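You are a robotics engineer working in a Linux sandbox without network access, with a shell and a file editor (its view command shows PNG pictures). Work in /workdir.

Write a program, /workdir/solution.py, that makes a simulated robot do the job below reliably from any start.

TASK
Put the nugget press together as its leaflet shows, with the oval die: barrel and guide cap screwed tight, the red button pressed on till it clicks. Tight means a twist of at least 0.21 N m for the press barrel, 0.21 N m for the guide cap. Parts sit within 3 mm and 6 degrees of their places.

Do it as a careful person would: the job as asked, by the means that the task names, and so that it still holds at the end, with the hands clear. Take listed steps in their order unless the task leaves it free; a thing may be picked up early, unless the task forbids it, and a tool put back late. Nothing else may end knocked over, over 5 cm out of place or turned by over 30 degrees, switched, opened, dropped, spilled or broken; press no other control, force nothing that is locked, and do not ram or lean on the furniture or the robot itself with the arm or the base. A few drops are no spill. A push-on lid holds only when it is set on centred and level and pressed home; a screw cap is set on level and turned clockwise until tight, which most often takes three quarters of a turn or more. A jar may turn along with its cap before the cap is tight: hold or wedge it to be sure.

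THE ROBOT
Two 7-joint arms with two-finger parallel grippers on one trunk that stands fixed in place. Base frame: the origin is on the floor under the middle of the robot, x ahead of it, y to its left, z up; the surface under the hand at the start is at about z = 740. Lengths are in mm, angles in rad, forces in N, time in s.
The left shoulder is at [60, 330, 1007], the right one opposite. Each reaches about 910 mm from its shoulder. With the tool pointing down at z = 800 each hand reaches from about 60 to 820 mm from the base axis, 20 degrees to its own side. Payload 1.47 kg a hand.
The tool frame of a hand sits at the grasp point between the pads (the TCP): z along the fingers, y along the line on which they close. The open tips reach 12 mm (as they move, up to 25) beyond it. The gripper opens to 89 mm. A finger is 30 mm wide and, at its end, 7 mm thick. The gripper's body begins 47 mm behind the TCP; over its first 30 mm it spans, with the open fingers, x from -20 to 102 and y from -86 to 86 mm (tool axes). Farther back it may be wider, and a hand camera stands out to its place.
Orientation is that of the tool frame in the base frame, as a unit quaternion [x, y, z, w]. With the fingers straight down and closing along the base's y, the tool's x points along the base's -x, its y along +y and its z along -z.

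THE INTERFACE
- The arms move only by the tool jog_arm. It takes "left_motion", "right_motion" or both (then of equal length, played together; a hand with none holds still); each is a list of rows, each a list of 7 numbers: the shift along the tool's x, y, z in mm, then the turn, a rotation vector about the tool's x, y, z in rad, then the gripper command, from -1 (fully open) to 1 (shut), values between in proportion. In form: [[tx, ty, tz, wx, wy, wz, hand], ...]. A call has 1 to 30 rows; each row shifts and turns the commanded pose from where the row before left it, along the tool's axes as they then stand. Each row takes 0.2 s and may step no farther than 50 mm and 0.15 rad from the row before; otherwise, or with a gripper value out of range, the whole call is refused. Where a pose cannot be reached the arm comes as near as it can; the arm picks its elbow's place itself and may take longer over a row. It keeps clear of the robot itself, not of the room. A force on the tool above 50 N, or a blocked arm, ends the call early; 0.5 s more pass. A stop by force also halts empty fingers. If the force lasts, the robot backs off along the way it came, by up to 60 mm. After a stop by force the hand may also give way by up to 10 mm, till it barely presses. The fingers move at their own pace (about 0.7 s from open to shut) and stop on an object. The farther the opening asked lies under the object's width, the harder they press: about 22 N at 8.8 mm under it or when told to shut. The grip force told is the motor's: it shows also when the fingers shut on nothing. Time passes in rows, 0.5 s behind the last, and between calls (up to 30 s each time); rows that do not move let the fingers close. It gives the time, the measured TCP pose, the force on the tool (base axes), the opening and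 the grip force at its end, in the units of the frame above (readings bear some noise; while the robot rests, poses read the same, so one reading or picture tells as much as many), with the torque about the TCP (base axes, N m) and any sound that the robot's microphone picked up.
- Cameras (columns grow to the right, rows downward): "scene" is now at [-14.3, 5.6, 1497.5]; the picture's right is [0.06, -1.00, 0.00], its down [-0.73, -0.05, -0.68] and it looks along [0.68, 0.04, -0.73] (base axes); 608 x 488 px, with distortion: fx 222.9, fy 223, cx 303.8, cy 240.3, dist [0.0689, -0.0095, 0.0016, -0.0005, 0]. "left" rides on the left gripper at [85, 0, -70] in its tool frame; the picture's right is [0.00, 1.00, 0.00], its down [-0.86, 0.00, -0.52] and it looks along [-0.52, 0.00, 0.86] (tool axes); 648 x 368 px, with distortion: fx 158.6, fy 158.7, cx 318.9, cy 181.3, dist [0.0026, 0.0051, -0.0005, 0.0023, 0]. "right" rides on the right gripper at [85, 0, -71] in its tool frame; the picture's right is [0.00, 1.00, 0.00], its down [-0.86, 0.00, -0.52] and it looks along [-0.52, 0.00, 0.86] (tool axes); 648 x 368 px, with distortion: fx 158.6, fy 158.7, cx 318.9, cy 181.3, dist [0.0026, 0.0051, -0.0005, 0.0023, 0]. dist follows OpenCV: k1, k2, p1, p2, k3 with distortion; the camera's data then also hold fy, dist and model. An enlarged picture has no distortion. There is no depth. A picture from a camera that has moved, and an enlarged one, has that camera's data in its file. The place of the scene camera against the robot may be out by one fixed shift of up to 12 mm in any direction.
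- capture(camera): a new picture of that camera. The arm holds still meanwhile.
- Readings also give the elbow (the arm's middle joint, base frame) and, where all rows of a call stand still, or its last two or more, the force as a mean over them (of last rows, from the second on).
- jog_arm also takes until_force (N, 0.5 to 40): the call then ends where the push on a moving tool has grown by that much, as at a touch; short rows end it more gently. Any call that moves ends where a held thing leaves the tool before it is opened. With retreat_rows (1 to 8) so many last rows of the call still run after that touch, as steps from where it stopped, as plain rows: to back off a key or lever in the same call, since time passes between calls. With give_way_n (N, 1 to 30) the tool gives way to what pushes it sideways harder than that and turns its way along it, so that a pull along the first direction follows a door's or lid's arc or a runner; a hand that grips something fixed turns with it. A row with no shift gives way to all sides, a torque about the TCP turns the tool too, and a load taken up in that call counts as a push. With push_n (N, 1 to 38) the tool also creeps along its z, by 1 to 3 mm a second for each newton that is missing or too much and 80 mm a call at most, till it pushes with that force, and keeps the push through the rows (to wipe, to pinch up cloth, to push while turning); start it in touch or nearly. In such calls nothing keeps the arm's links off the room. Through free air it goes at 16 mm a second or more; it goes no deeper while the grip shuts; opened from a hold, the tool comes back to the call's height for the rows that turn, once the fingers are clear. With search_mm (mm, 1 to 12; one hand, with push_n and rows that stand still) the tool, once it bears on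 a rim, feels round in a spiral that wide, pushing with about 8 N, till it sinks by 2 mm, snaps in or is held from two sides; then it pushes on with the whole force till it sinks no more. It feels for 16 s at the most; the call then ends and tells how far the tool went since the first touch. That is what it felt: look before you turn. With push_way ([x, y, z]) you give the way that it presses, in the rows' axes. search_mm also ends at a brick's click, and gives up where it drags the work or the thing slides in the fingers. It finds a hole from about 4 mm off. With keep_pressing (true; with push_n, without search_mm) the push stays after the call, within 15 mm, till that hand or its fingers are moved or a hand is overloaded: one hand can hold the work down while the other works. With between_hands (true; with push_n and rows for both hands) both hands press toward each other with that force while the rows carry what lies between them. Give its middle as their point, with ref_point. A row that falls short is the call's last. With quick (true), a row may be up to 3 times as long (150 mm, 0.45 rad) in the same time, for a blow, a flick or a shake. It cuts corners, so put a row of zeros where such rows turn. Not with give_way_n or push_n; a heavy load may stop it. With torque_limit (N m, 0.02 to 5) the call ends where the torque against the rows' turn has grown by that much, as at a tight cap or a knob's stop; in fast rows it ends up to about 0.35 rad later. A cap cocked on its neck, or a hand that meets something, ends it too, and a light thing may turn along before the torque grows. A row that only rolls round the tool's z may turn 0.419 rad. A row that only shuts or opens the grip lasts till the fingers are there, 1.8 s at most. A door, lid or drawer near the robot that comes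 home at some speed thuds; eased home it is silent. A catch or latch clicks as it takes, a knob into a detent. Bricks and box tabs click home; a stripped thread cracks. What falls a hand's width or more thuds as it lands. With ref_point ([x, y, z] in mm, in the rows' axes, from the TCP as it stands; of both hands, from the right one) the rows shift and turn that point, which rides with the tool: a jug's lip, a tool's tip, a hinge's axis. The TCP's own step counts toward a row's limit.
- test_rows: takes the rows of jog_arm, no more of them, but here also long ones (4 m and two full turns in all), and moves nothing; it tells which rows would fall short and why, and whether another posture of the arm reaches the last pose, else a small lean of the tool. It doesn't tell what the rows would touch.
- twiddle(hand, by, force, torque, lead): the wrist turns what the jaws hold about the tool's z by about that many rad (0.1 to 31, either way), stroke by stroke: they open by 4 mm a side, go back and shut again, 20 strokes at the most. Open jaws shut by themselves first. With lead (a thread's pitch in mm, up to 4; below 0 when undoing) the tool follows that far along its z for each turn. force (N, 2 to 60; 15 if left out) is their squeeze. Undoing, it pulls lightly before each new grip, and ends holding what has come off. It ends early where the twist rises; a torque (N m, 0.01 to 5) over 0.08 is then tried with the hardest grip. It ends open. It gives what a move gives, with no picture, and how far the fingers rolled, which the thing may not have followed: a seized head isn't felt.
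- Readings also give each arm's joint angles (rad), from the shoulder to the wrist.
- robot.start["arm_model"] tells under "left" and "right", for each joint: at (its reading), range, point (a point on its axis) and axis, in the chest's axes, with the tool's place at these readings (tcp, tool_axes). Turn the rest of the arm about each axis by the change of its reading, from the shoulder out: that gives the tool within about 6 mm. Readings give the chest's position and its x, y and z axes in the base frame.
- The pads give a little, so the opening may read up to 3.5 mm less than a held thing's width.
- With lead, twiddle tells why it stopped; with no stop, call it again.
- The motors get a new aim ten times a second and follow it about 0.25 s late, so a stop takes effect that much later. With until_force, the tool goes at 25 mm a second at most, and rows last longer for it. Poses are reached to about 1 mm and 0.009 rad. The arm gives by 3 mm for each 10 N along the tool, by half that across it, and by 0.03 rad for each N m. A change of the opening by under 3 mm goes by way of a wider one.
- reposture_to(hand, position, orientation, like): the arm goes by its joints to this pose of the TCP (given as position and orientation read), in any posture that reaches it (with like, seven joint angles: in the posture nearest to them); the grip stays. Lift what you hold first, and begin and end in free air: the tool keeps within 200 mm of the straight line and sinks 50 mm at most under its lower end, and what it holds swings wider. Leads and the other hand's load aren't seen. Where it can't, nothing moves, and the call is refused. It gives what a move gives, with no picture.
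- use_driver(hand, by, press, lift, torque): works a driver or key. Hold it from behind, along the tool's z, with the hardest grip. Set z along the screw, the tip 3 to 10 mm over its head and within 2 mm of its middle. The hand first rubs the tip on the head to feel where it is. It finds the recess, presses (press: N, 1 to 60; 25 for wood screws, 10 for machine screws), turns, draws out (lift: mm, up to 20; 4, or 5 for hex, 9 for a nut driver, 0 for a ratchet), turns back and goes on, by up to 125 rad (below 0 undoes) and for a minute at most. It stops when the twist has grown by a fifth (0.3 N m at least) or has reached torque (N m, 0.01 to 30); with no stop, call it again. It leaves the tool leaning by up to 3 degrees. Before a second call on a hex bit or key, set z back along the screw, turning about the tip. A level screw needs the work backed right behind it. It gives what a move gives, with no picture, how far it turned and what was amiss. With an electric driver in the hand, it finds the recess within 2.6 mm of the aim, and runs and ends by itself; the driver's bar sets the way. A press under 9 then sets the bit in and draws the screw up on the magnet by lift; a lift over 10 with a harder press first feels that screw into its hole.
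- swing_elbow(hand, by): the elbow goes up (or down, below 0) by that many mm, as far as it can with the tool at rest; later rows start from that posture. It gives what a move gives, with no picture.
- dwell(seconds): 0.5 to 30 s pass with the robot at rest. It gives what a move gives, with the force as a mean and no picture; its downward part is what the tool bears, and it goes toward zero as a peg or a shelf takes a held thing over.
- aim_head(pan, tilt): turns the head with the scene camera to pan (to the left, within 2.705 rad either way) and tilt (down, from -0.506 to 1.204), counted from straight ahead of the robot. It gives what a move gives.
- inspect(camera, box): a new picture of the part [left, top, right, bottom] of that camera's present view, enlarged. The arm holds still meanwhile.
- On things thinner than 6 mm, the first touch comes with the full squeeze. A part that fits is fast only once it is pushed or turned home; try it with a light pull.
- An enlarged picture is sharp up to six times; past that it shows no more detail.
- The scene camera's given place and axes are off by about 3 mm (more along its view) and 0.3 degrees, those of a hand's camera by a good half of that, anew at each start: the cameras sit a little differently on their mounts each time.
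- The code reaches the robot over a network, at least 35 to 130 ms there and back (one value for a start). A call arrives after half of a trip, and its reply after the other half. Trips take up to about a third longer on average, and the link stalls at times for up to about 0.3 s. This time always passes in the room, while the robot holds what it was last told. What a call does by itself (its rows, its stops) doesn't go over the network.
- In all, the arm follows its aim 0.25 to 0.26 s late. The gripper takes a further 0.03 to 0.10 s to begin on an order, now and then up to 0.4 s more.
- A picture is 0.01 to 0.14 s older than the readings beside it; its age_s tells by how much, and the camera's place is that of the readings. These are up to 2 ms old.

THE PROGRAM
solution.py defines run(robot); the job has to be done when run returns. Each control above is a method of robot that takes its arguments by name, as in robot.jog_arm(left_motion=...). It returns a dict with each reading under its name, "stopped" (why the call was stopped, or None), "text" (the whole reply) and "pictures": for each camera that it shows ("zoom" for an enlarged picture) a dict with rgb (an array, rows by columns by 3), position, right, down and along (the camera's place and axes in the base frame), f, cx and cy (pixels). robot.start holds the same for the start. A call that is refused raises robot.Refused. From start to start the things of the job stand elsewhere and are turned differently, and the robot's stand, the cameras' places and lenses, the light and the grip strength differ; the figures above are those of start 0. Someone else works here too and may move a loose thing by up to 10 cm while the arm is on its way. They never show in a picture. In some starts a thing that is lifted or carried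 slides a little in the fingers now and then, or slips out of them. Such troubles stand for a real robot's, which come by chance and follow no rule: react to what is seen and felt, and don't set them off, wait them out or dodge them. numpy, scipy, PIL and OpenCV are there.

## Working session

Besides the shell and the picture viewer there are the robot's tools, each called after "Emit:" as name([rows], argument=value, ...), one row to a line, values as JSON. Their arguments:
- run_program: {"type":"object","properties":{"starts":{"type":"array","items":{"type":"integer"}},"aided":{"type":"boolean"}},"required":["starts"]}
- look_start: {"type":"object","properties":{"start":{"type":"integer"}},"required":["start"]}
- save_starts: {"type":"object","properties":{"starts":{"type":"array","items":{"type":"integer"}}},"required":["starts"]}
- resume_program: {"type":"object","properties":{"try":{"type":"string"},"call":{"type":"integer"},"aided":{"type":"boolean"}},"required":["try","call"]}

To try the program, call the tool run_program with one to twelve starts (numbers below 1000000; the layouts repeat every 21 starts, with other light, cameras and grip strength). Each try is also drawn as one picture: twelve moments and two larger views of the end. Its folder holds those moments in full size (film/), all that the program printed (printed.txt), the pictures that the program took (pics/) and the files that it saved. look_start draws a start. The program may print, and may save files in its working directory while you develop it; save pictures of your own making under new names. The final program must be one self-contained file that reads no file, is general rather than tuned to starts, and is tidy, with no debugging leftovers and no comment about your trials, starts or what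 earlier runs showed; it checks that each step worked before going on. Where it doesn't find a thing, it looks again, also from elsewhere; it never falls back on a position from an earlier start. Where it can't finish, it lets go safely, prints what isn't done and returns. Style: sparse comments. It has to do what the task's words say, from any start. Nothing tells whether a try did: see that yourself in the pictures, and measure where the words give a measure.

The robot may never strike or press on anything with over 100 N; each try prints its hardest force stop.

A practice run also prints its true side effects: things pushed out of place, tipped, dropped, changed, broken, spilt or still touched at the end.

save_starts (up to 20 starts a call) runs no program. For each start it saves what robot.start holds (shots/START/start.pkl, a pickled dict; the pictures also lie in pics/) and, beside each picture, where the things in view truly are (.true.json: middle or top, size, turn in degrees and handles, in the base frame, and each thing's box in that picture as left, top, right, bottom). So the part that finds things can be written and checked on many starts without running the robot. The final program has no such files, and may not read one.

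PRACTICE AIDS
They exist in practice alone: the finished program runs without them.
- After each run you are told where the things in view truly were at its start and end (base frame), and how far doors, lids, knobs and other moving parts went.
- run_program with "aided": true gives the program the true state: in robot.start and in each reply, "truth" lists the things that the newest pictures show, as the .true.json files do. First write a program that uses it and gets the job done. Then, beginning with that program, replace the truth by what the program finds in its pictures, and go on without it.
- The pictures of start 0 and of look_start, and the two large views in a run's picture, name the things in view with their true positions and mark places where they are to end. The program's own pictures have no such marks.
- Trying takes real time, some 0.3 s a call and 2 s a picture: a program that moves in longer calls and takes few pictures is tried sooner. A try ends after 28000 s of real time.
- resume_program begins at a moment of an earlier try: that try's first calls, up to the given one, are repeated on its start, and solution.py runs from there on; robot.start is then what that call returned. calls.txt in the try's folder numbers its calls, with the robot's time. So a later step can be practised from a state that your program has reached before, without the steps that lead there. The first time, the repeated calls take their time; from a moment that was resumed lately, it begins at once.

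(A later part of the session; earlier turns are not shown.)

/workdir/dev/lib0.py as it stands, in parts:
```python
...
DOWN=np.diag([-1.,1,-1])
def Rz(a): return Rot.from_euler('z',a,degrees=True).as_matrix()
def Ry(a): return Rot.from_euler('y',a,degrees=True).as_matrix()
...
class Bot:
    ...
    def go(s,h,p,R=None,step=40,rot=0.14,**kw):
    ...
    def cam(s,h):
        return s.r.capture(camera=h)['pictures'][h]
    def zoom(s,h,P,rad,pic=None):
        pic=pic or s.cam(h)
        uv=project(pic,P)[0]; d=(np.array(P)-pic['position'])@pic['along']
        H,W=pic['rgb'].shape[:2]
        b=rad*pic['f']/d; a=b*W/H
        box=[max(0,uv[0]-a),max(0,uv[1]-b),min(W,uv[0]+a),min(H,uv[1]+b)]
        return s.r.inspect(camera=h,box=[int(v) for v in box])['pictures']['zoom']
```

Emit:
run_program(starts=[0], aided=true)

```text
start 0: the program ran to its end; ended at 8 s after 15 calls; force stops 0; side effects: none; picture: runs/003_start0/film.png
truly, at the start (base frame, mm): catch pan middle [722.0, -132.0, 751.0], turned -93.0 degrees; oval die middle [608.0, 189.0, 758.0], turned -57.0 degrees; press piston middle [735.0, 253.0, 801.0], turned -86.0 degrees; portion sleeve middle [559.0, -181.0, 747.0], turned 176.0 degrees; press handle middle [691.0, -207.0, 747.0], turned -6.0 degrees; press barrel middle [704.0, 158.0, 773.0], turned -88.0 degrees; guide cap middle [584.0, -89.0, 753.0], turned 85.0 degrees; handle button middle [603.0, -159.0, 748.0], turned 33.0 degrees; die board middle [598.0, 231.0, 747.0], turned -77.0 degrees; noodle die middle [588.0, 272.0, 758.0], turned -77.0 degrees; nugget press stand middle [713.0, 30.0, 772.0], turned -90.0 degrees; party box cover middle [628.0, -372.0, 757.0], turned 0.0 degrees; enamel pot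 cover middle [598.0, 440.0, 761.0], turned -90.0 degrees
truly, at the end (base frame, mm): catch pan middle [722.0, -132.0, 751.0], turned -93.0 degrees; oval die middle [608.0, 189.0, 758.0], turned -57.0 degrees; press piston middle [735.0, 253.0, 801.0], turned -86.0 degrees; portion sleeve middle [559.0, -181.0, 747.0], turned 176.0 degrees; press handle middle [691.0, -207.0, 747.0], turned -6.0 degrees; press barrel middle [704.0, 158.0, 773.0], turned -88.0 degrees; guide cap middle [584.0, -89.0, 753.0], turned 85.0 degrees; handle button middle [603.0, -159.0, 748.0], turned 33.0 degrees; nugget press stand middle [713.0, 30.0, 772.0], turned -90.0 degrees; die board middle [598.0, 231.0, 747.0], turned -77.0 degrees; noodle die middle [588.0, 272.0, 758.0], turned -77.0 degrees; nugget press leaflet middle [893.0, 46.0, 873.0], turned -90.0 degrees; party box cover middle [628.0, -372.0, 757.0], turned 0.0 degrees; gauze strainer middle [726.0, 362.0, 752.0], turned -90.0 degrees; gold divider middle [568.0, -507.0, 768.0], turned -90.0 degrees; gold divider middle [568.0, -537.0, 768.0], turned -90.0 degrees
go left [ 420.  330. 1050.] -> [ 420.2  331.8 1049.6] rot err 0.004 F [0.4, -0.8, 0.3] T [0.01, 0.03, 0.02] w 89.0 None
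clock: 1.8
left_position: [420.2, 331.8, 1049.6]
left_orientation: [0.0, 1.0, -0.002, 0.0]
left_contact_force: [0.4, -0.8, 0.3]
left_wrist_torque: [0.01, 0.03, 0.02]
left_grip_width: 89.0
left_grip_force: 0.0
left_joint angles: [0.522, -0.452, -0.428, 2.196, -0.183, 1.365, -2.971]
left_elbow: [-0.9, 391.2, 1291.1]
right_position: [425.1, -183.4, 1078.1]
right_orientation: [0.0, 1.0, 0.0, 0.0]
right_contact_force: [1.0, -0.5, -0.6]
right_wrist_torque: [-0.03, -0.05, 0.02]
right_grip_width: 88.8
right_grip_force: 0.0
right_joint angles: [1.443, -0.48, -0.829, 2.004, -0.349, 1.48, -2.436]
right_elbow: [84.9, -440.6, 1280.9]
left joints allow a turn about the tool's z of: [1.222, -6.283]
chest position: [0.1, -0.1, 1007.0]
chest axes: [[1.0, 0.0, 0.0], [0.0, 1.0, 0.0001], [0.0, -0.0001, 1.0]]
head pan, tilt: [0.065, 0.819]
dict_keys(['stopped', 'text', 'clock', 'left_position', 'left_orientation', 'left_contact_force', 'left_wrist_torque', 'left_grip_width', 'left_grip_force', 'left_joint angles', 'left_elbow', 'right_position', 'right_orientation', 'right_contact_force', 'right_wrist_torque', 'right_grip_width', 'right_grip_force', 'right_joint angles', 'right_elbow', "left joints allow a turn about the tool's z of", 'chest position', 'chest axes', 'head pan, tilt', 'truth', 'pictures']) dict_keys([])
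go right [ 450. -330. 1050.] -> [ 450.5 -329.5 1050.3] rot err 0.003 F [-0.8, 0.1, 0.2] T [-0.04, 0.01, 0.04] w 88.8 None
go left [640.  75. 930.] -> [638.8  73.1 930.1] rot err 0.004 F [0.7, 0.3, 0.2] T [0.01, -0.02, 0.01] w 89.0 None
width left 89 -> 89.0 0.1 F [-1.0, -0.1, 0.8] T [-0.01, 0.01, 0.0] [638.8, 73.0, 930.2]
```

```bash
cd /workdir; ls runs/003_start0/pics; cat > dev/mont.py <<'E'
import sys,cv2,numpy as np
out,cols=sys.argv[1],int(sys.argv[2]); fs=sys.argv[3:]
flip=False; sc=1
while fs[0].startswith('-'):
    if fs[0]=='-f': flip=True
    if fs[0].startswith('-s'): sc=float(fs[0][2:])
    fs=fs[1:]
ims=[cv2.imread(f) for f in fs]
if flip: ims=[np.ascontiguousarray(i[::-1,::-1]) for i in ims]
if sc!=1: ims=[cv2.resize(i,None,fx=sc,fy=sc,interpolation=cv2.INTER_AREA if sc<1 else cv2.INTER_CUBIC) for i in ims]
H=max(i.shape[0] for i in ims);W=max(i.shape[1] for i in ims)
rows=(len(ims)+cols-1)//cols
M=np.zeros((rows*H,cols*W,3),np.uint8)
for k,(i,f) in enumerate(zip(ims,fs)):
    cv2.putText(i,f.split('/')[-1][:-4],(3,12),0,.4,(0,255,255),1)
    M[k//cols*H:k//cols*H+i.shape[0],k%cols*W:k%cols*W+i.shape[1]]=i
cv2.imwrite(out,M)
E
P=runs/003_start0/pics; python3 dev/mont.py /tmp/m.png 3 -f $(ls $P/*zoom.png | tail -9 | awk '{a[NR]=$0} END{for(i=1;i<=3;i++) print a[i],a[i+3],a[i+6]}')
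```

```text
000_left.json
000_left.png
000_right.json
000_right.png
000_scene.json
000_scene.png
002_zoom.json
002_zoom.png
007_left.json
007_left.png
008_zoom.json
008_zoom.png
009_zoom.json
009_zoom.png
010_zoom.json
010_zoom.png
011_zoom.json
011_zoom.png
012_zoom.json
012_zoom.png
013_zoom.json
013_zoom.png
014_zoom.json
014_zoom.png
015_zoom.json
015_zoom.png
016_zoom.json
016_zoom.png
```

View /tmp/m.png

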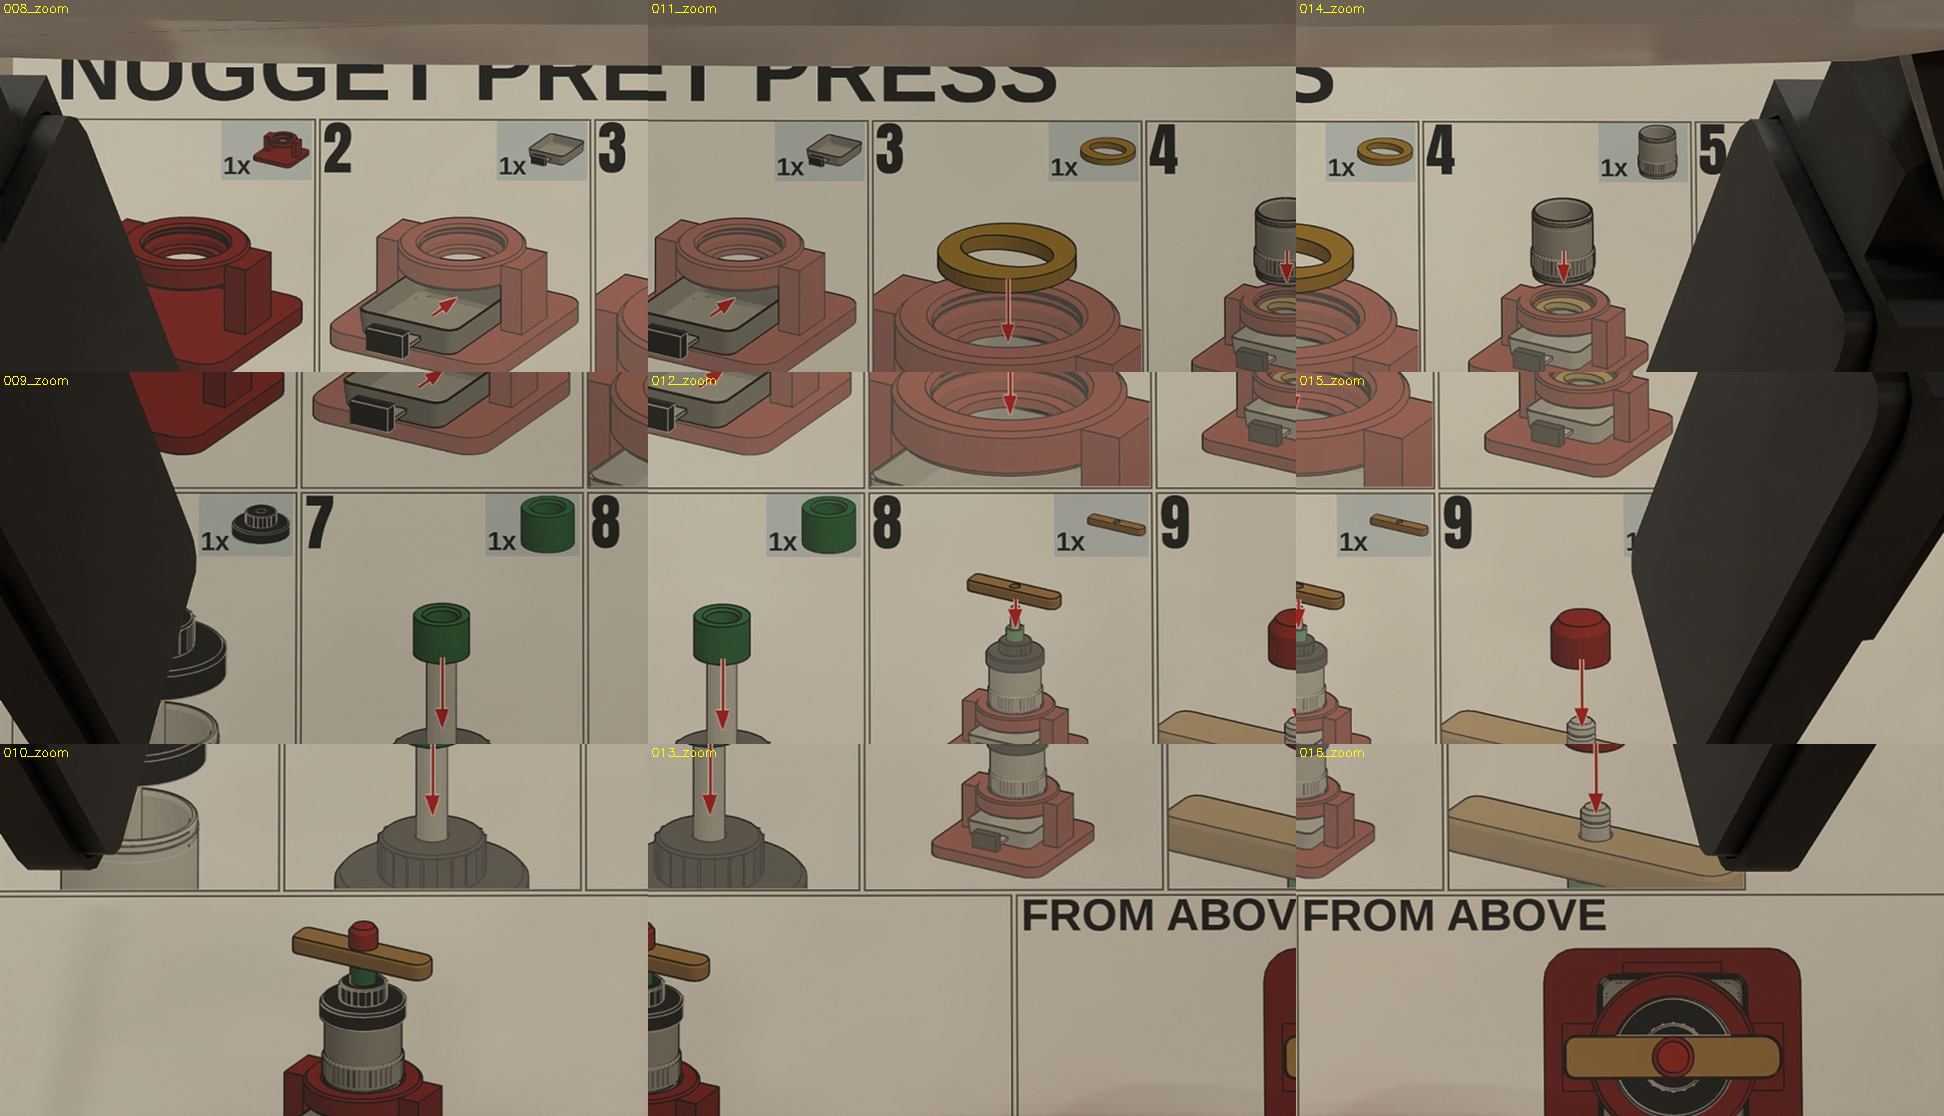

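```bash
cd /workdir; cat >> dev/lib0.py <<'E'
CAM=np.array([85.,0,-70])
def viewpose(P,dist,elev,az=0,off=31.1):
    # hand camera at dist from P, elev degrees above level; P is seen 'off' degrees from the tool axis
    d=Rz(az)@np.array([np.cos(np.radians(elev)),0,-np.sin(np.radians(elev))])
    R=Rz(az)@Ry(-(90-elev-off))@DOWN
    return np.array(P)-d*dist-R@CAM,R
E
cat > dev/t1.py <<'E'
def run(robot):
    b=Bot(robot)
    r=b.go('left',[420,330,1050],DOWN)
    r=b.go('right',[450,-330,1050],DOWN)
    def v(h,P,dist,elev,rad,az=0,off=10):
        p,R=viewpose(P,dist,elev,az,off)
        b.go(h,p,R)
        b.zoom(h,P,rad)
    b.go('left',*viewpose([893,46,873],330,25,0,5))
    pic=b.cam('left')
    b.zoom('left',[893,46,873],150,pic)
    b.zoom('left',[870,-40,790],60,pic)
    b.zoom('left',[870,120,810],70,pic)
    b.zoom('left',[900,-80,930],60,pic)
    b.zoom('left',[890,170,870],60,pic)
    v('left',[713,30,780],200,20,55)
    v('left',[713,30,800],200,50,45)
    v('left',[713,30,800],200,90,75)
    v('left',[704,158,780],200,90,40)
    v('left',[608,189,760],200,90,40)
    b.go('left',[560,180,950],DOWN)
    v('left',[608,189,755],200,25,35)
    v('left',[704,158,775],220,20,45)
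    v('left',[735,253,800],250,20,75)
    b.zoom('left',[735,253,850],25)
    b.zoom('left',[735,253,750],25)
    r=b.go('left',[420,330,1050],DOWN)
    v('right',[722,-132,750],200,90,70)
    v('right',[691,-207,750],200,90,65)
    v('right',[584,-89,760],180,90,40)
    v('right',[580,-170,750],180,90,40)
    v('right',[584,-89,750],200,20,30)
    v('right',[580,-170,750],200,20,30)
    v('right',[700,-150,750],200,25,50)
E
cat dev/lib0.py dev/t1.py > solution.py
```

```text
(no output)
```

Emit:
run_program(starts=[0], aided=true)

```text
start 0: the program ran to its end; ended at 41 s after 60 calls; force stops 0; side effects: none; picture: runs/004_start0/film.png
truly, at the start (base frame, mm): catch pan middle [722.0, -132.0, 751.0], turned -93.0 degrees; oval die middle [608.0, 189.0, 758.0], turned -57.0 degrees; press piston middle [735.0, 253.0, 801.0], turned -86.0 degrees; portion sleeve middle [559.0, -181.0, 747.0], turned 176.0 degrees; press handle middle [691.0, -207.0, 747.0], turned -6.0 degrees; press barrel middle [704.0, 158.0, 773.0], turned -88.0 degrees; guide cap middle [584.0, -89.0, 753.0], turned 85.0 degrees; handle button middle [603.0, -159.0, 748.0], turned 33.0 degrees; die board middle [598.0, 231.0, 747.0], turned -77.0 degrees; noodle die middle [588.0, 272.0, 758.0], turned -77.0 degrees; nugget press stand middle [713.0, 30.0, 772.0], turned -90.0 degrees; party box cover middle [628.0, -372.0, 757.0], turned 0.0 degrees; enamel pot cover middle [598.0, 440.0, 761.0], turned -90.0 degrees
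truly, at the end (base frame, mm): catch pan middle [722.0, -132.0, 751.0], turned -93.0 degrees; oval die middle [608.0, 189.0, 758.0], turned -57.0 degrees; press piston middle [735.0, 253.0, 801.0], turned -86.0 degrees; press handle middle [691.0, -207.0, 747.0], turned -6.0 degrees; press barrel middle [704.0, 158.0, 773.0], turned -88.0 degrees; guide cap middle [584.0, -89.0, 753.0], turned 85.0 degrees; handle button middle [603.0, -159.0, 748.0], turned 33.0 degrees; nugget press stand middle [713.0, 30.0, 772.0], turned -90.0 degrees; party box cover middle [628.0, -372.0, 757.0], turned 0.0 degrees; nugget press leaflet middle [893.0, 46.0, 873.0], turned -90.0 degrees; noodle die middle [588.0, 272.0, 758.0], turned -77.0 degrees; enamel pot cover middle [598.0, 440.0, 761.0], turned -90.0 degrees; die board middle [598.0, 231.0, 747.0], turned -77.0 degrees; gold divider middle [568.0, -507.0, 768.0], turned -90.0 degrees; divider holder middle [568.0, -522.0, 749.0], turned -90.0 degrees; gold divider middle [568.0, -537.0, 768.0], turned -90.0 degrees
go left [ 420.  330. 1050.] -> [ 420.2  331.8 1049.6] rot err 0.004 F [0.4, -0.8, 0.3] T [0.01, 0.03, 0.02] w 89.0 None
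go right [ 450. -330. 1050.] -> [ 450.3 -328.6 1049.9] rot err 0.000 F [-0.2, 0.6, 0.9] T [0.0, -0.02, 0.03] w 88.8 None
go left [ 697.04   46.   1051.08] -> [ 696.8   45.  1051.3] rot err 0.003 F [0.4, -0.4, 0.2] T [0.0, -0.01, 0.01] w 89.0 None
go left [628.18  30.   887.02] -> [627.7  30.5 888.5] rot err 0.005 F [-0.1, 0.6, 0.4] T [0.0, -0.02, 0.0] w 89.0 None
go left [693.05  30.   935.09] -> [693.9  29.7 934.1] rot err 0.004 F [0.1, 0.1, -0.1] T [0.02, 0.04, 0.01] w 89.0 None
go left [784.55  30.   916.3 ] -> [739.9  30.3 924.7] rot err 0.341 F [0.8, 0.3, -0.3] T [0.01, -0.04, -0.02] w 89.0 None
go left [775.55 158.   896.3 ] -> [739.8  33.2 923.3] rot err 0.333 F [0.0, -0.1, 0.4] T [-0.02, 0.02, 0.0] w 89.0 None
go left [679.55 189.   876.3 ] -> [680.9 189.1 876.2] rot err 0.004 F [-0.3, 0.2, 0.4] T [-0.04, 0.01, -0.01] w 89.0 None
go left [560. 180. 950.] -> [558.3 180.8 949.6] rot err 0.008 F [0.3, -0.3, -0.3] T [-0.02, 0.0, -0.01] w 89.0 None
go left [532.83 189.   869.  ] -> [532.3 186.9 869.7] rot err 0.008 F [-1.6, 0.1, 0.1] T [0.01, -0.04, -0.02] w 89.0 None
go left [600.39 158.   888.86] -> [600.1 157.2 889.1] rot err 0.003 F [-0.5, 0.2, 0.2] T [0.02, -0.01, -0.02] w 89.0 None
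go left [603.2  253.   924.12] -> [603.5 255.3 925.2] rot err 0.003 F [1.2, -0.4, 0.0] T [0.02, 0.02, 0.03] w 89.0 None
go left [ 420.  330. 1050.] -> [ 421.2  329.3 1048.2] rot err 0.008 F [0.3, -0.8, 0.0] T [-0.01, 0.0, 0.02] w 89.0 None
go right [ 793.55 -132.    866.3 ] -> [ 710.8 -181.6  912.1] rot err 0.046 F [-0.5, -0.3, 0.1] T [-0.02, -0.01, -0.01] w 88.8 None
go right [ 762.55 -207.    866.3 ] -> [ 712.5 -182.3  909.3] rot err 0.045 F [-0.8, 0.9, -0.9] T [-0.04, -0.02, 0.03] w 88.8 None
go right [655.55 -89.   856.3 ] -> [655.8 -89.8 856.6] rot err 0.008 F [0.0, -0.7, -0.6] T [-0.02, 0.0, 0.02] w 88.8 None
go right [ 651.55 -170.    846.3 ] -> [ 649.8 -168.8  845.9] rot err 0.004 F [-0.3, 0.1, 0.2] T [0.0, 0.02, 0.0] w 88.8 None
go right [499.18 -89.   857.02] -> [500.  -88.6 856.6] rot err 0.004 F [-1.1, 0.3, 0.4] T [0.0, 0.0, 0.0] w 88.8 None
go right [ 495.18 -170.    857.02] -> [ 495.2 -169.9  856.1] rot err 0.006 F [0.2, 0.1, -0.4] T [0.02, 0.0, 0.0] w 88.8 None
go right [ 624.83 -150.    864.  ] -> [ 624.3 -152.2  866.8] rot err 0.007 F [0.7, -0.6, -0.7] T [-0.02, 0.01, -0.03] w 88.8 None
```

```bash
cd /workdir; P=runs/004_start0/pics; ls $P/*zoom.png | wc -l;  python3 dev/mont.py /tmp/m1.png 3 -f $(ls $P/*zoom.png | head -6); python3 dev/mont.py /tmp/m2.png 3 -f $(ls $P/*zoom.png | tail -n +7 | head -9);  python3 dev/mont.py /tmp/m3.png 3 -f $(ls $P/*zoom.png | tail -n +16)
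```

```text
22
```

View /tmp/m1.png

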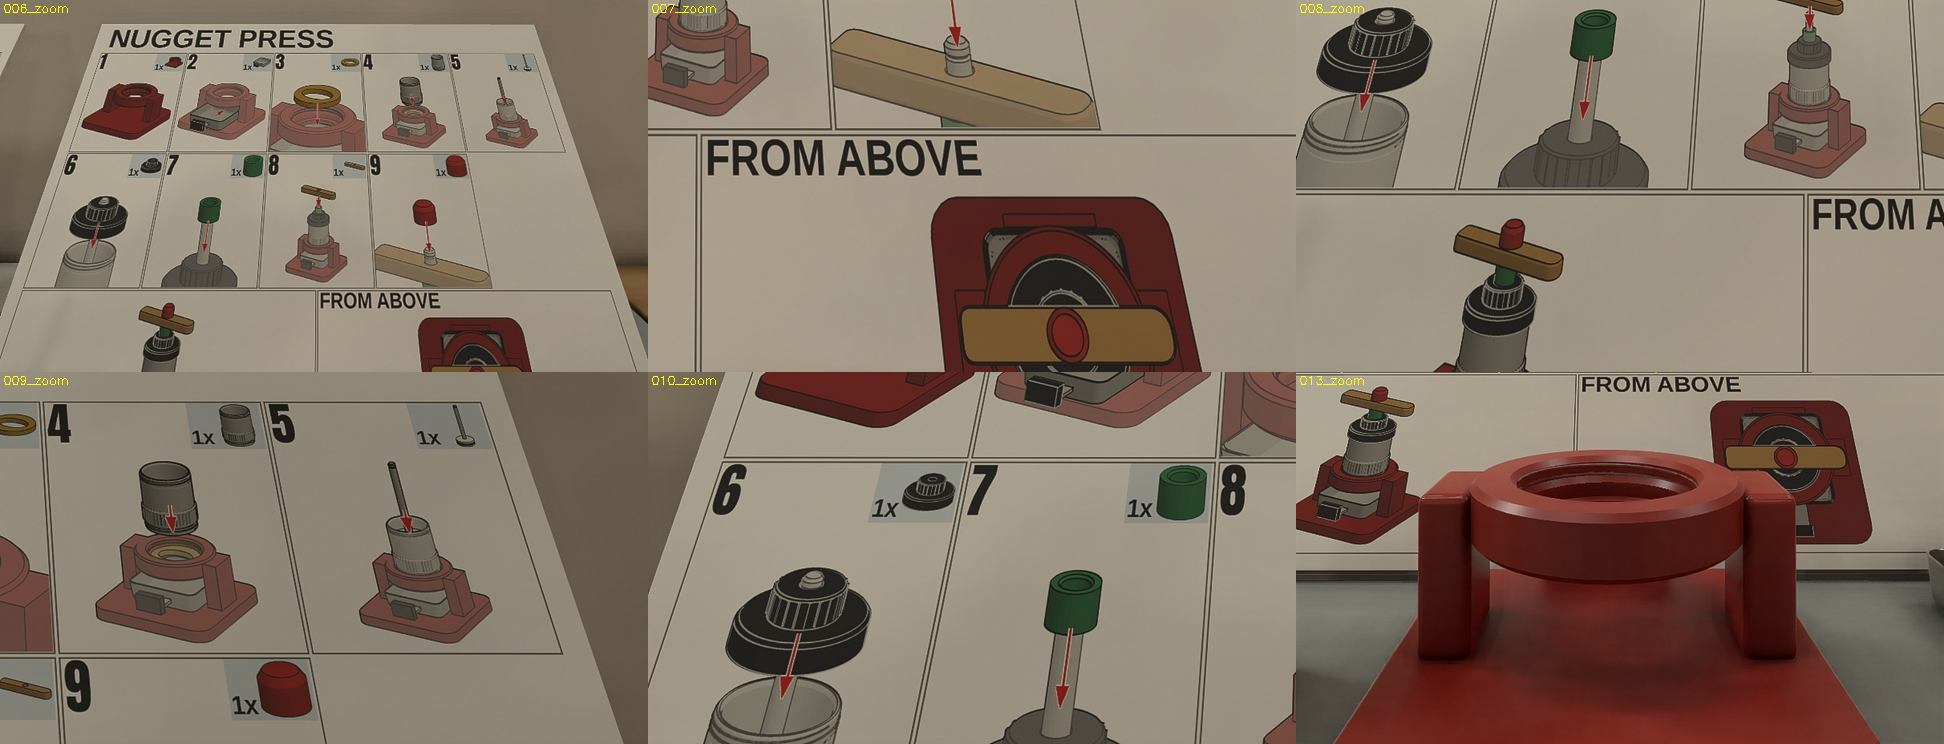

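View /tmp/m2.png

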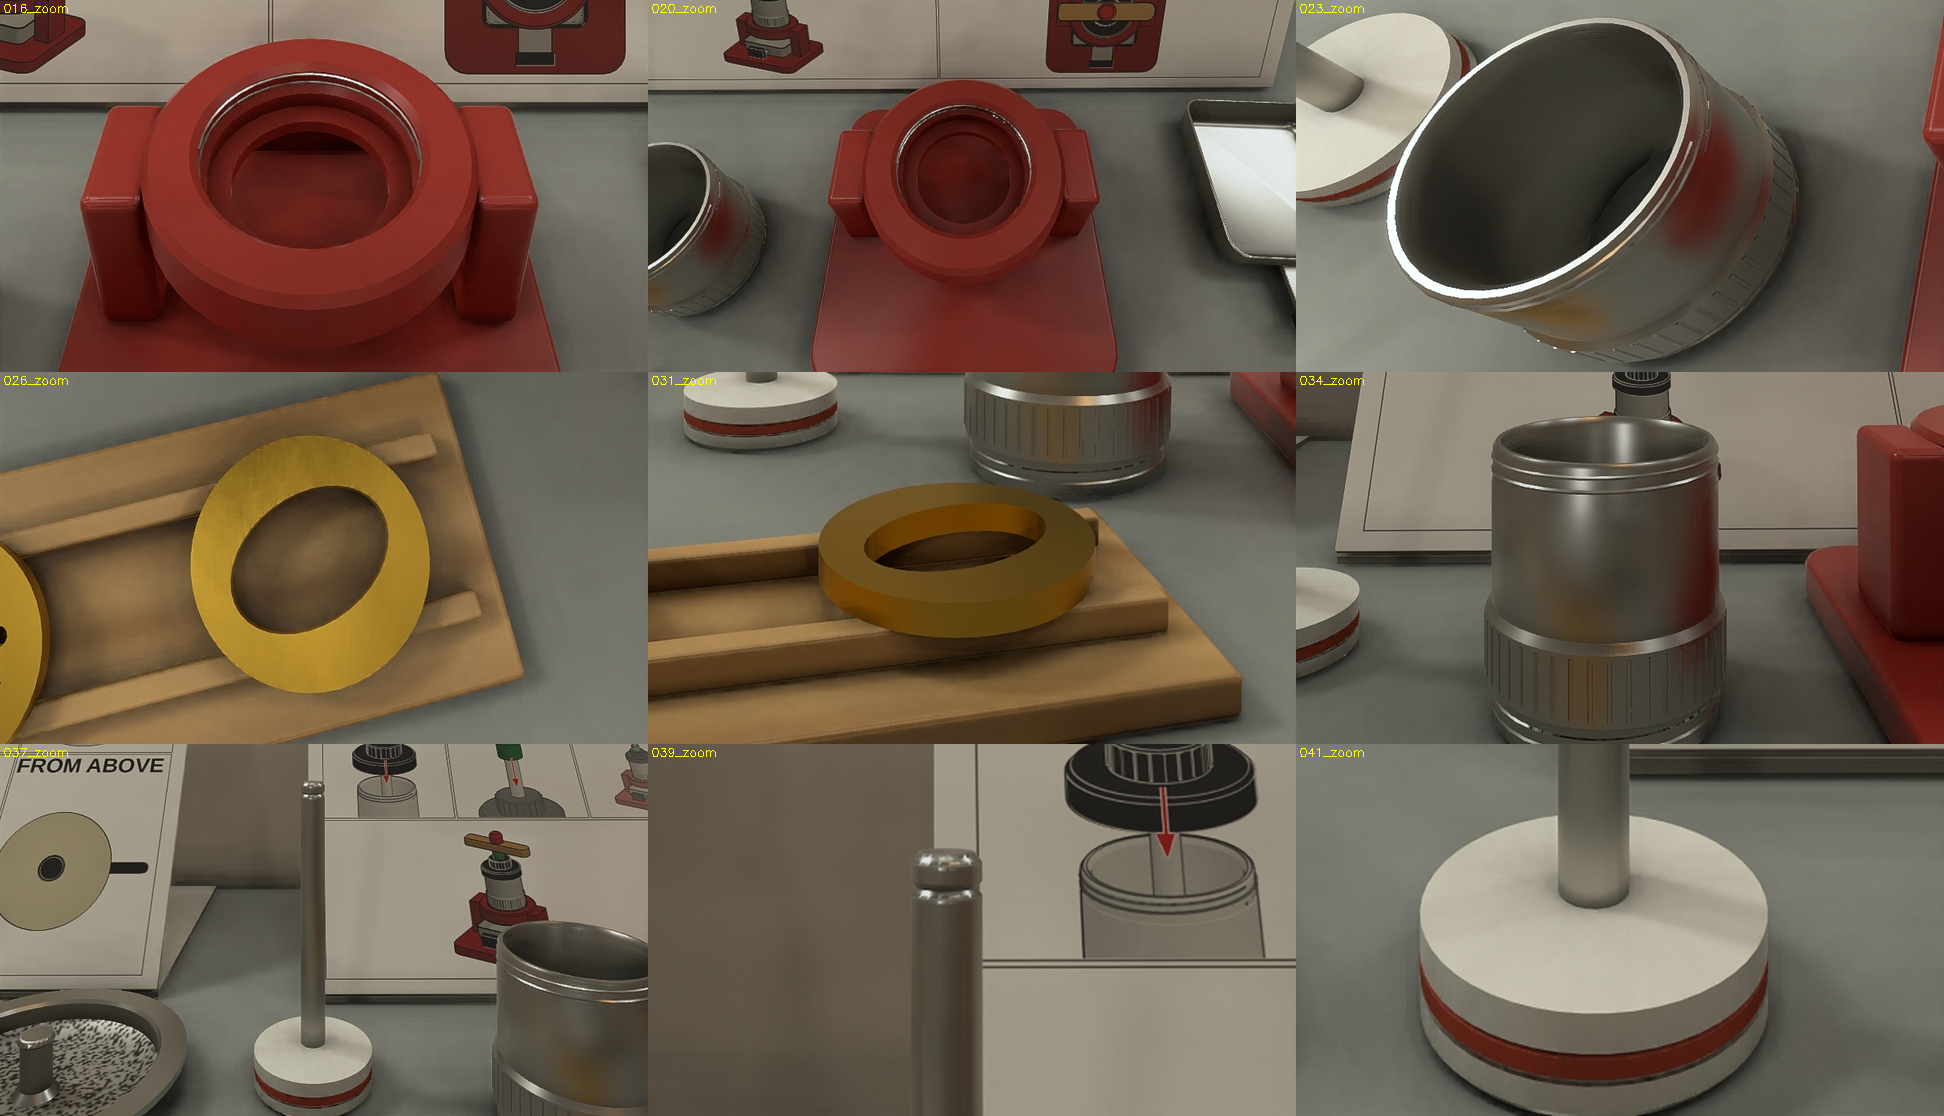

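View /tmp/m3.png

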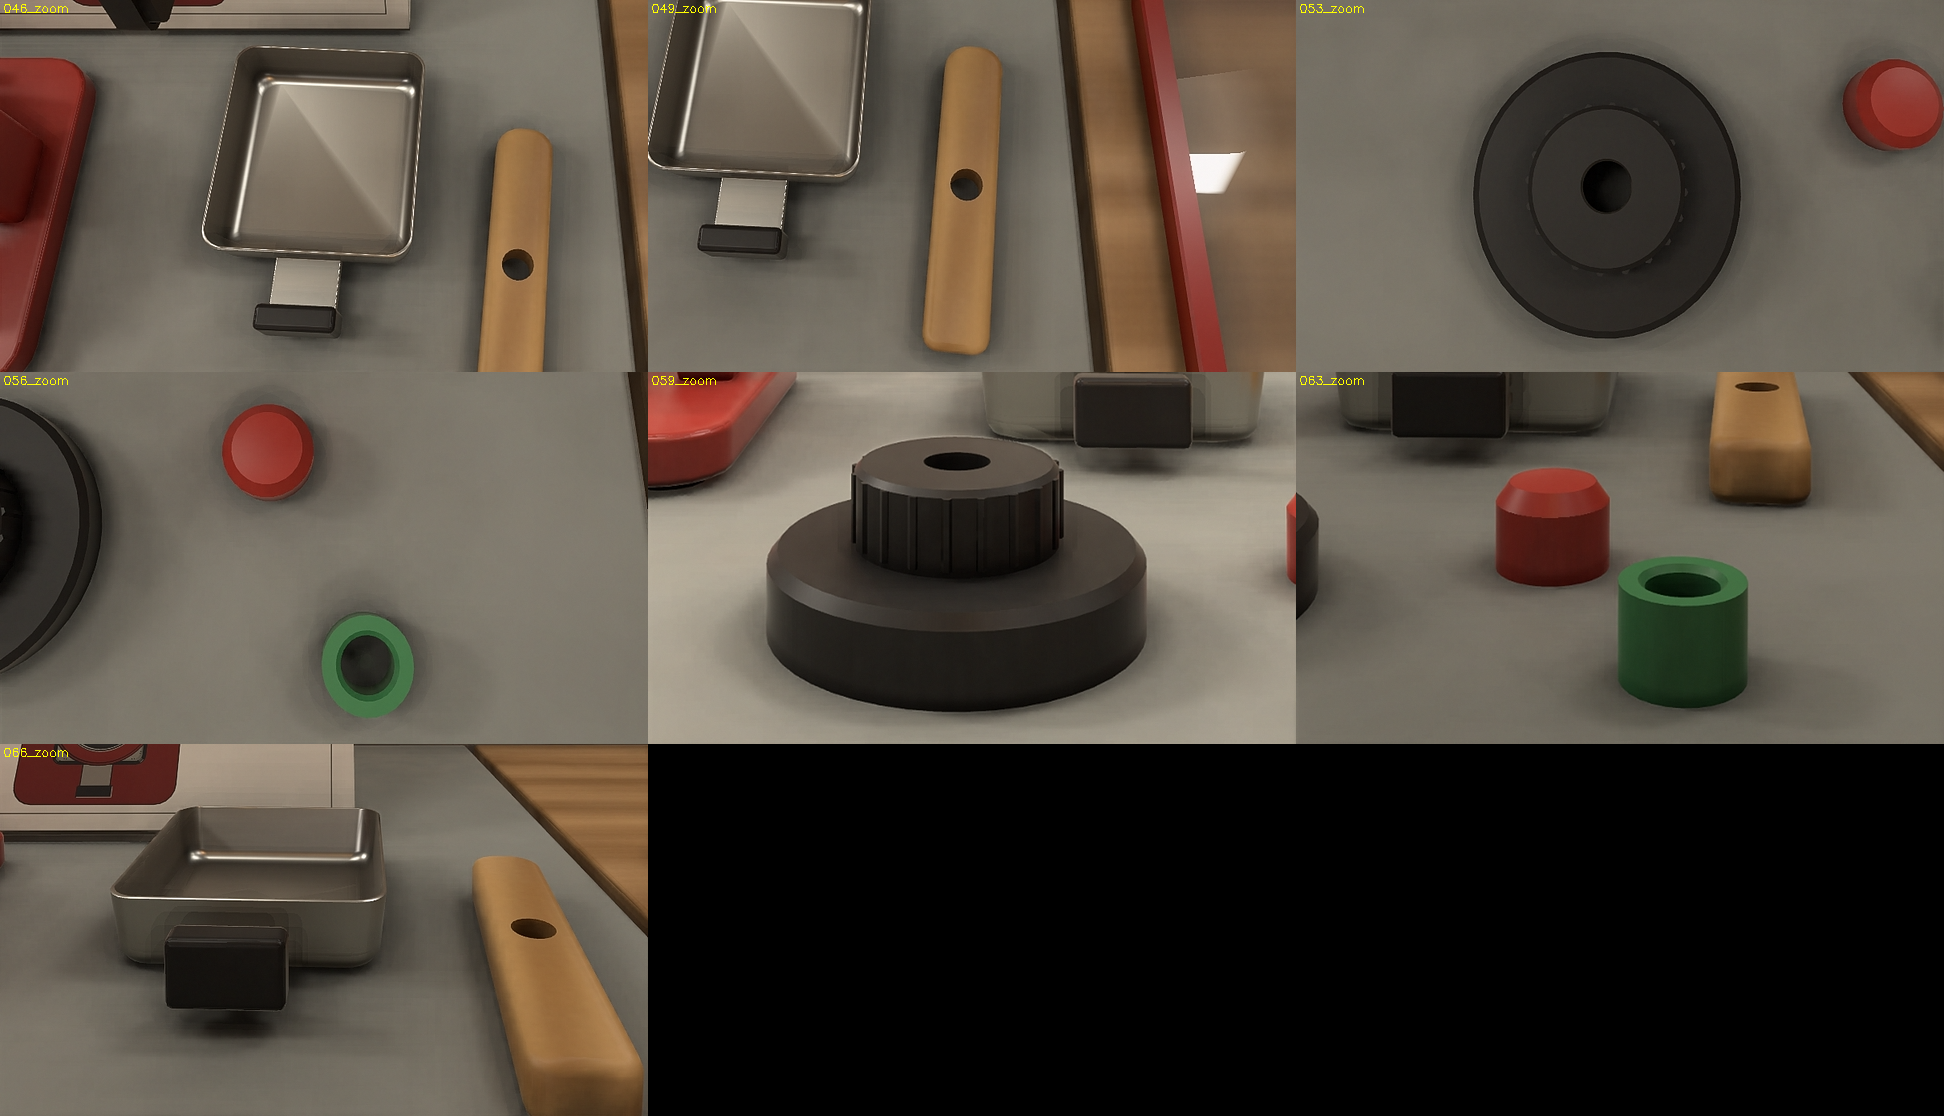

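```bash
cd /workdir; cat > tr.py <<'E'
import json,glob,pickle
N=['nugget press stand','catch pan','oval die','press barrel','press piston','guide cap','portion sleeve','press handle','handle button']
oth={}
for s in range(20):
    T={}
    for f in glob.glob(f'shots/{s}/pics/*.true.json'):
        for t in json.load(open(f))['things']: T[t['name']]=t
    d=pickle.load(open(f'shots/{s}/start.pkl','rb'))
    o=''
    for n in N:
        t=T.get(n); o+=('%4d,%4d'%tuple(t['centre'][:2])+(',%4d'%t['yaw'] if n in('catch pan','oval die','press handle') else '') if t else '    ?    ')+' |'
    print('%2d'%s,o,[int(v) for v in d['left_position']],[int(v) for v in d['right_position']],d['left_orientation']!=[0,1,0,0] and d['left_orientation'],d['right_orientation']!=[0,1,0,0] and d['right_orientation'])
    for n,t in T.items():
        if n not in N and 'die' not in n and 'nugget press stand' in T: oth[n]=(t['centre'][0],t['centre'][1]-T[N[0]]['centre'][1],t['size'],t['yaw'],t['foot_top_z'])
for k,v in oth.items(): print(k,v)
E
python3 tr.py; cat > /tmp/c.py <<'E'
import cv2,numpy as np,pickle
ims=[]
for s in range(20):
    d=pickle.load(open(f'shots/{s}/start.pkl','rb'))
    im=d['pictures']['right']['rgb'][::-1,::-1,::-1][60:260,120:520].copy()
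    cv2.putText(im,str(s),(3,14),0,.5,(0,255,255),1); ims.append(im)
cv2.imwrite('/tmp/m.png',np.vstack([np.hstack(ims[i*4:i*4+4]) for i in range(5)]))
E
python3 /tmp/c.py
```

```text
 0  713,  30 | 722,-132, -93 | 608, 189, -57 | 704, 158 | 735, 253 | 584, -89 | 559,-181 | 691,-207,  -6 | 603,-159 | [445, 126, 1018] [425, -183, 1078] False False
 1  713, -70 | 707,-238,-103 | 566,  51, -75 | 688,  49 | 709, 159 | 555,-185 | 535, -34 | 571,-277, -21 | 711,-328 | [490, 88, 1092] [408, -218, 1079] False False
 2  713,  30 | 727,-127, -97 | 558, 139, -74 | 727, 156 | 711, 241 | 577,  14 | 559,-132 | 725,-212,  -4 | 637,-132 | [442, 133, 1018] [412, -209, 1074] False False
 3     ?     | 720,-112, -86 | 582, 164, -86 | 729, 156 | 736, 255 | 581, -19 | 721,-189 | 581,-235,-168 | 599,  67 | [415, 203, 1080] [405, -223, 1055] False False
 4     ?     | 721,-213, -92 | 589,  35, -59 | 552, -83 | 696,  60 | 597,-221 | 613,-323 | 777,-307,   1 | 525,-265 | [388, 47, 1084] [418, -327, 1073] False False
 5     ?     | 701,   2, -85 | 569, 220, -74 | 699, 255 | 676, 353 | 589,   6 | 516,  -8 | 655, -73,   6 | 597, 102 | [391, 247, 1094] [377, -105, 1070] False False
 6     ?     | 669,-102, -91 | 593, 189, -77 | 734, 161 | 708, 250 | 525,  -3 | 608, 117 | 736,-231, 168 | 757,-131 | [357, 161, 1100] [362, -148, 1087] False False
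 7  713,  80 | 708, -64, -93 | 601, 234, -49 | 581,  75 | 706, 265 | 554, -42 | 556,-107 | 734,-171, -36 | 620, -91 | [466, 223, 1032] [435, -157, 1047] False [0.0, 1.0, 0.0, 0.001]
 8  713, -70 | 691,-203,-104 | 577,  33, -78 | 742,  61 | 734, 143 | 567, -88 | 636,-303 | 720,-308,  -6 | 586,-156 | [380, 94, 1075] [437, -252, 1016] False False
 9     ?     | 685,-130, -68 | 598, 137, -70 | 715, 157 | 721, 251 | 544,-158 | 546,  39 | 638,-231,-170 | 590, -75 | [461, 654, 991] [409, -216, 1088] False [-0.001, 1.0, 0.0, 0.0]
10  713,  30 | 683,-111, -76 | 593, 129, -70 | 688, 171 | 758, 252 | 565, -89 | 543, -20 | 694,-196,   4 | 815,-231 | [444, 129, 1036] [365, -141, 1092] False False
11     ?     | 723,-107, -81 | 600, 163, -56 | 575,  36 | 725, 249 | 590,-121 | 758, 145 | 713,-203,   2 | 613,-233 | [378, 100, 1066] [401, -230, 1064] False False
12  713, -20 | 730,-151, -92 | 584, 105, -63 | 706,  99 | 674, 182 | 586,-101 | 513, -21 | 680,-260,-168 | 540,-174 | [436, 153, 1060] [419, -194, 1048] False [0.0, 1.0, 0.0, 0.001]
13  713,  30 | 689, -95, -89 | 597, 153, -67 | 691, 151 | 727, 242 | 684,-189 | 812,-234 | 576,  36,  35 | 619,-195 | [470, 253, 1016] [433, -162, 1037] [-0.001, 1.0, 0.0, 0.001] False
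14  713, -70 | 719,-212, -89 | 629,  55, -72 | 582, -80 | 728,  87 | 553,-181 | 636,-220 | 722,-306,-163 | 542,-267 | [443, 133, 1001] [427, -320, 1034] False [-0.001, 1.0, 0.0, 0.0]
15  713,  30 | 730,-128, -88 | 595, 180, -60 | 738, 157 | 728, 243 | 571,  -2 | 643,-154 | 724,-203,-174 | 549,-199 | [420, 194, 1024] [411, -212, 1065] False False
16  713, -70 | 706,-199, -86 | 580,  62, -72 | 539, -61 | 713, 128 | 581,-173 | 605, -92 | 711,-282,  -3 | 623,-281 | [451, 102, 999] [365, -284, 1094] False [-0.001, 1.0, 0.0, 0.0]
17  713,  30 | 697,-133, -91 | 598, 137, -70 | 572,  18 | 719, 168 | 551,-104 | 528, 134 | 656,-227, 179 | 564,-208 | [432, 164, 1041] [465, -275, 1018] False False
18  713,  30 | 711, -94, -97 | 565, 149, -72 | 721, 171 | 744, 256 | 575,-158 | 564, -53 | 724,-201,  -6 | 612, -48 | [443, 132, 1052] [421, -192, 1081] False False
19     ?     | 678,-207, -88 | 566,  68, -69 | 719,  49 | 694, 158 | 553,-152 | 559, -67 | 664,-277,-180 | 565,-259 | [376, 105, 1065] [393, -243, 1059] False False
party box cover (628.0, -402.0, [313.0, 183.0, 34.0], 0.0, [740.0, 774.0])
enamel pot cover (598.0, 410.0, [116.0, 116.0, 42.0], -90.0, [740.0, 782.0])
gauze strainer (726.0, 332.0, [116.0, 116.0, 24.0], -90.0, [740.0, 764.0])
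gold divider (568.0, -567.0, [4.0, 169.0, 44.0], -90.0, [746.0, 790.0])
oil filter pot (723.0, 495.0, [154.0, 113.0, 100.0], -90.0, [740.0, 840.0])
divider holder (568.0, -552.0, [52.0, 100.0, 18.0], -90.0, [740.0, 758.0])
```

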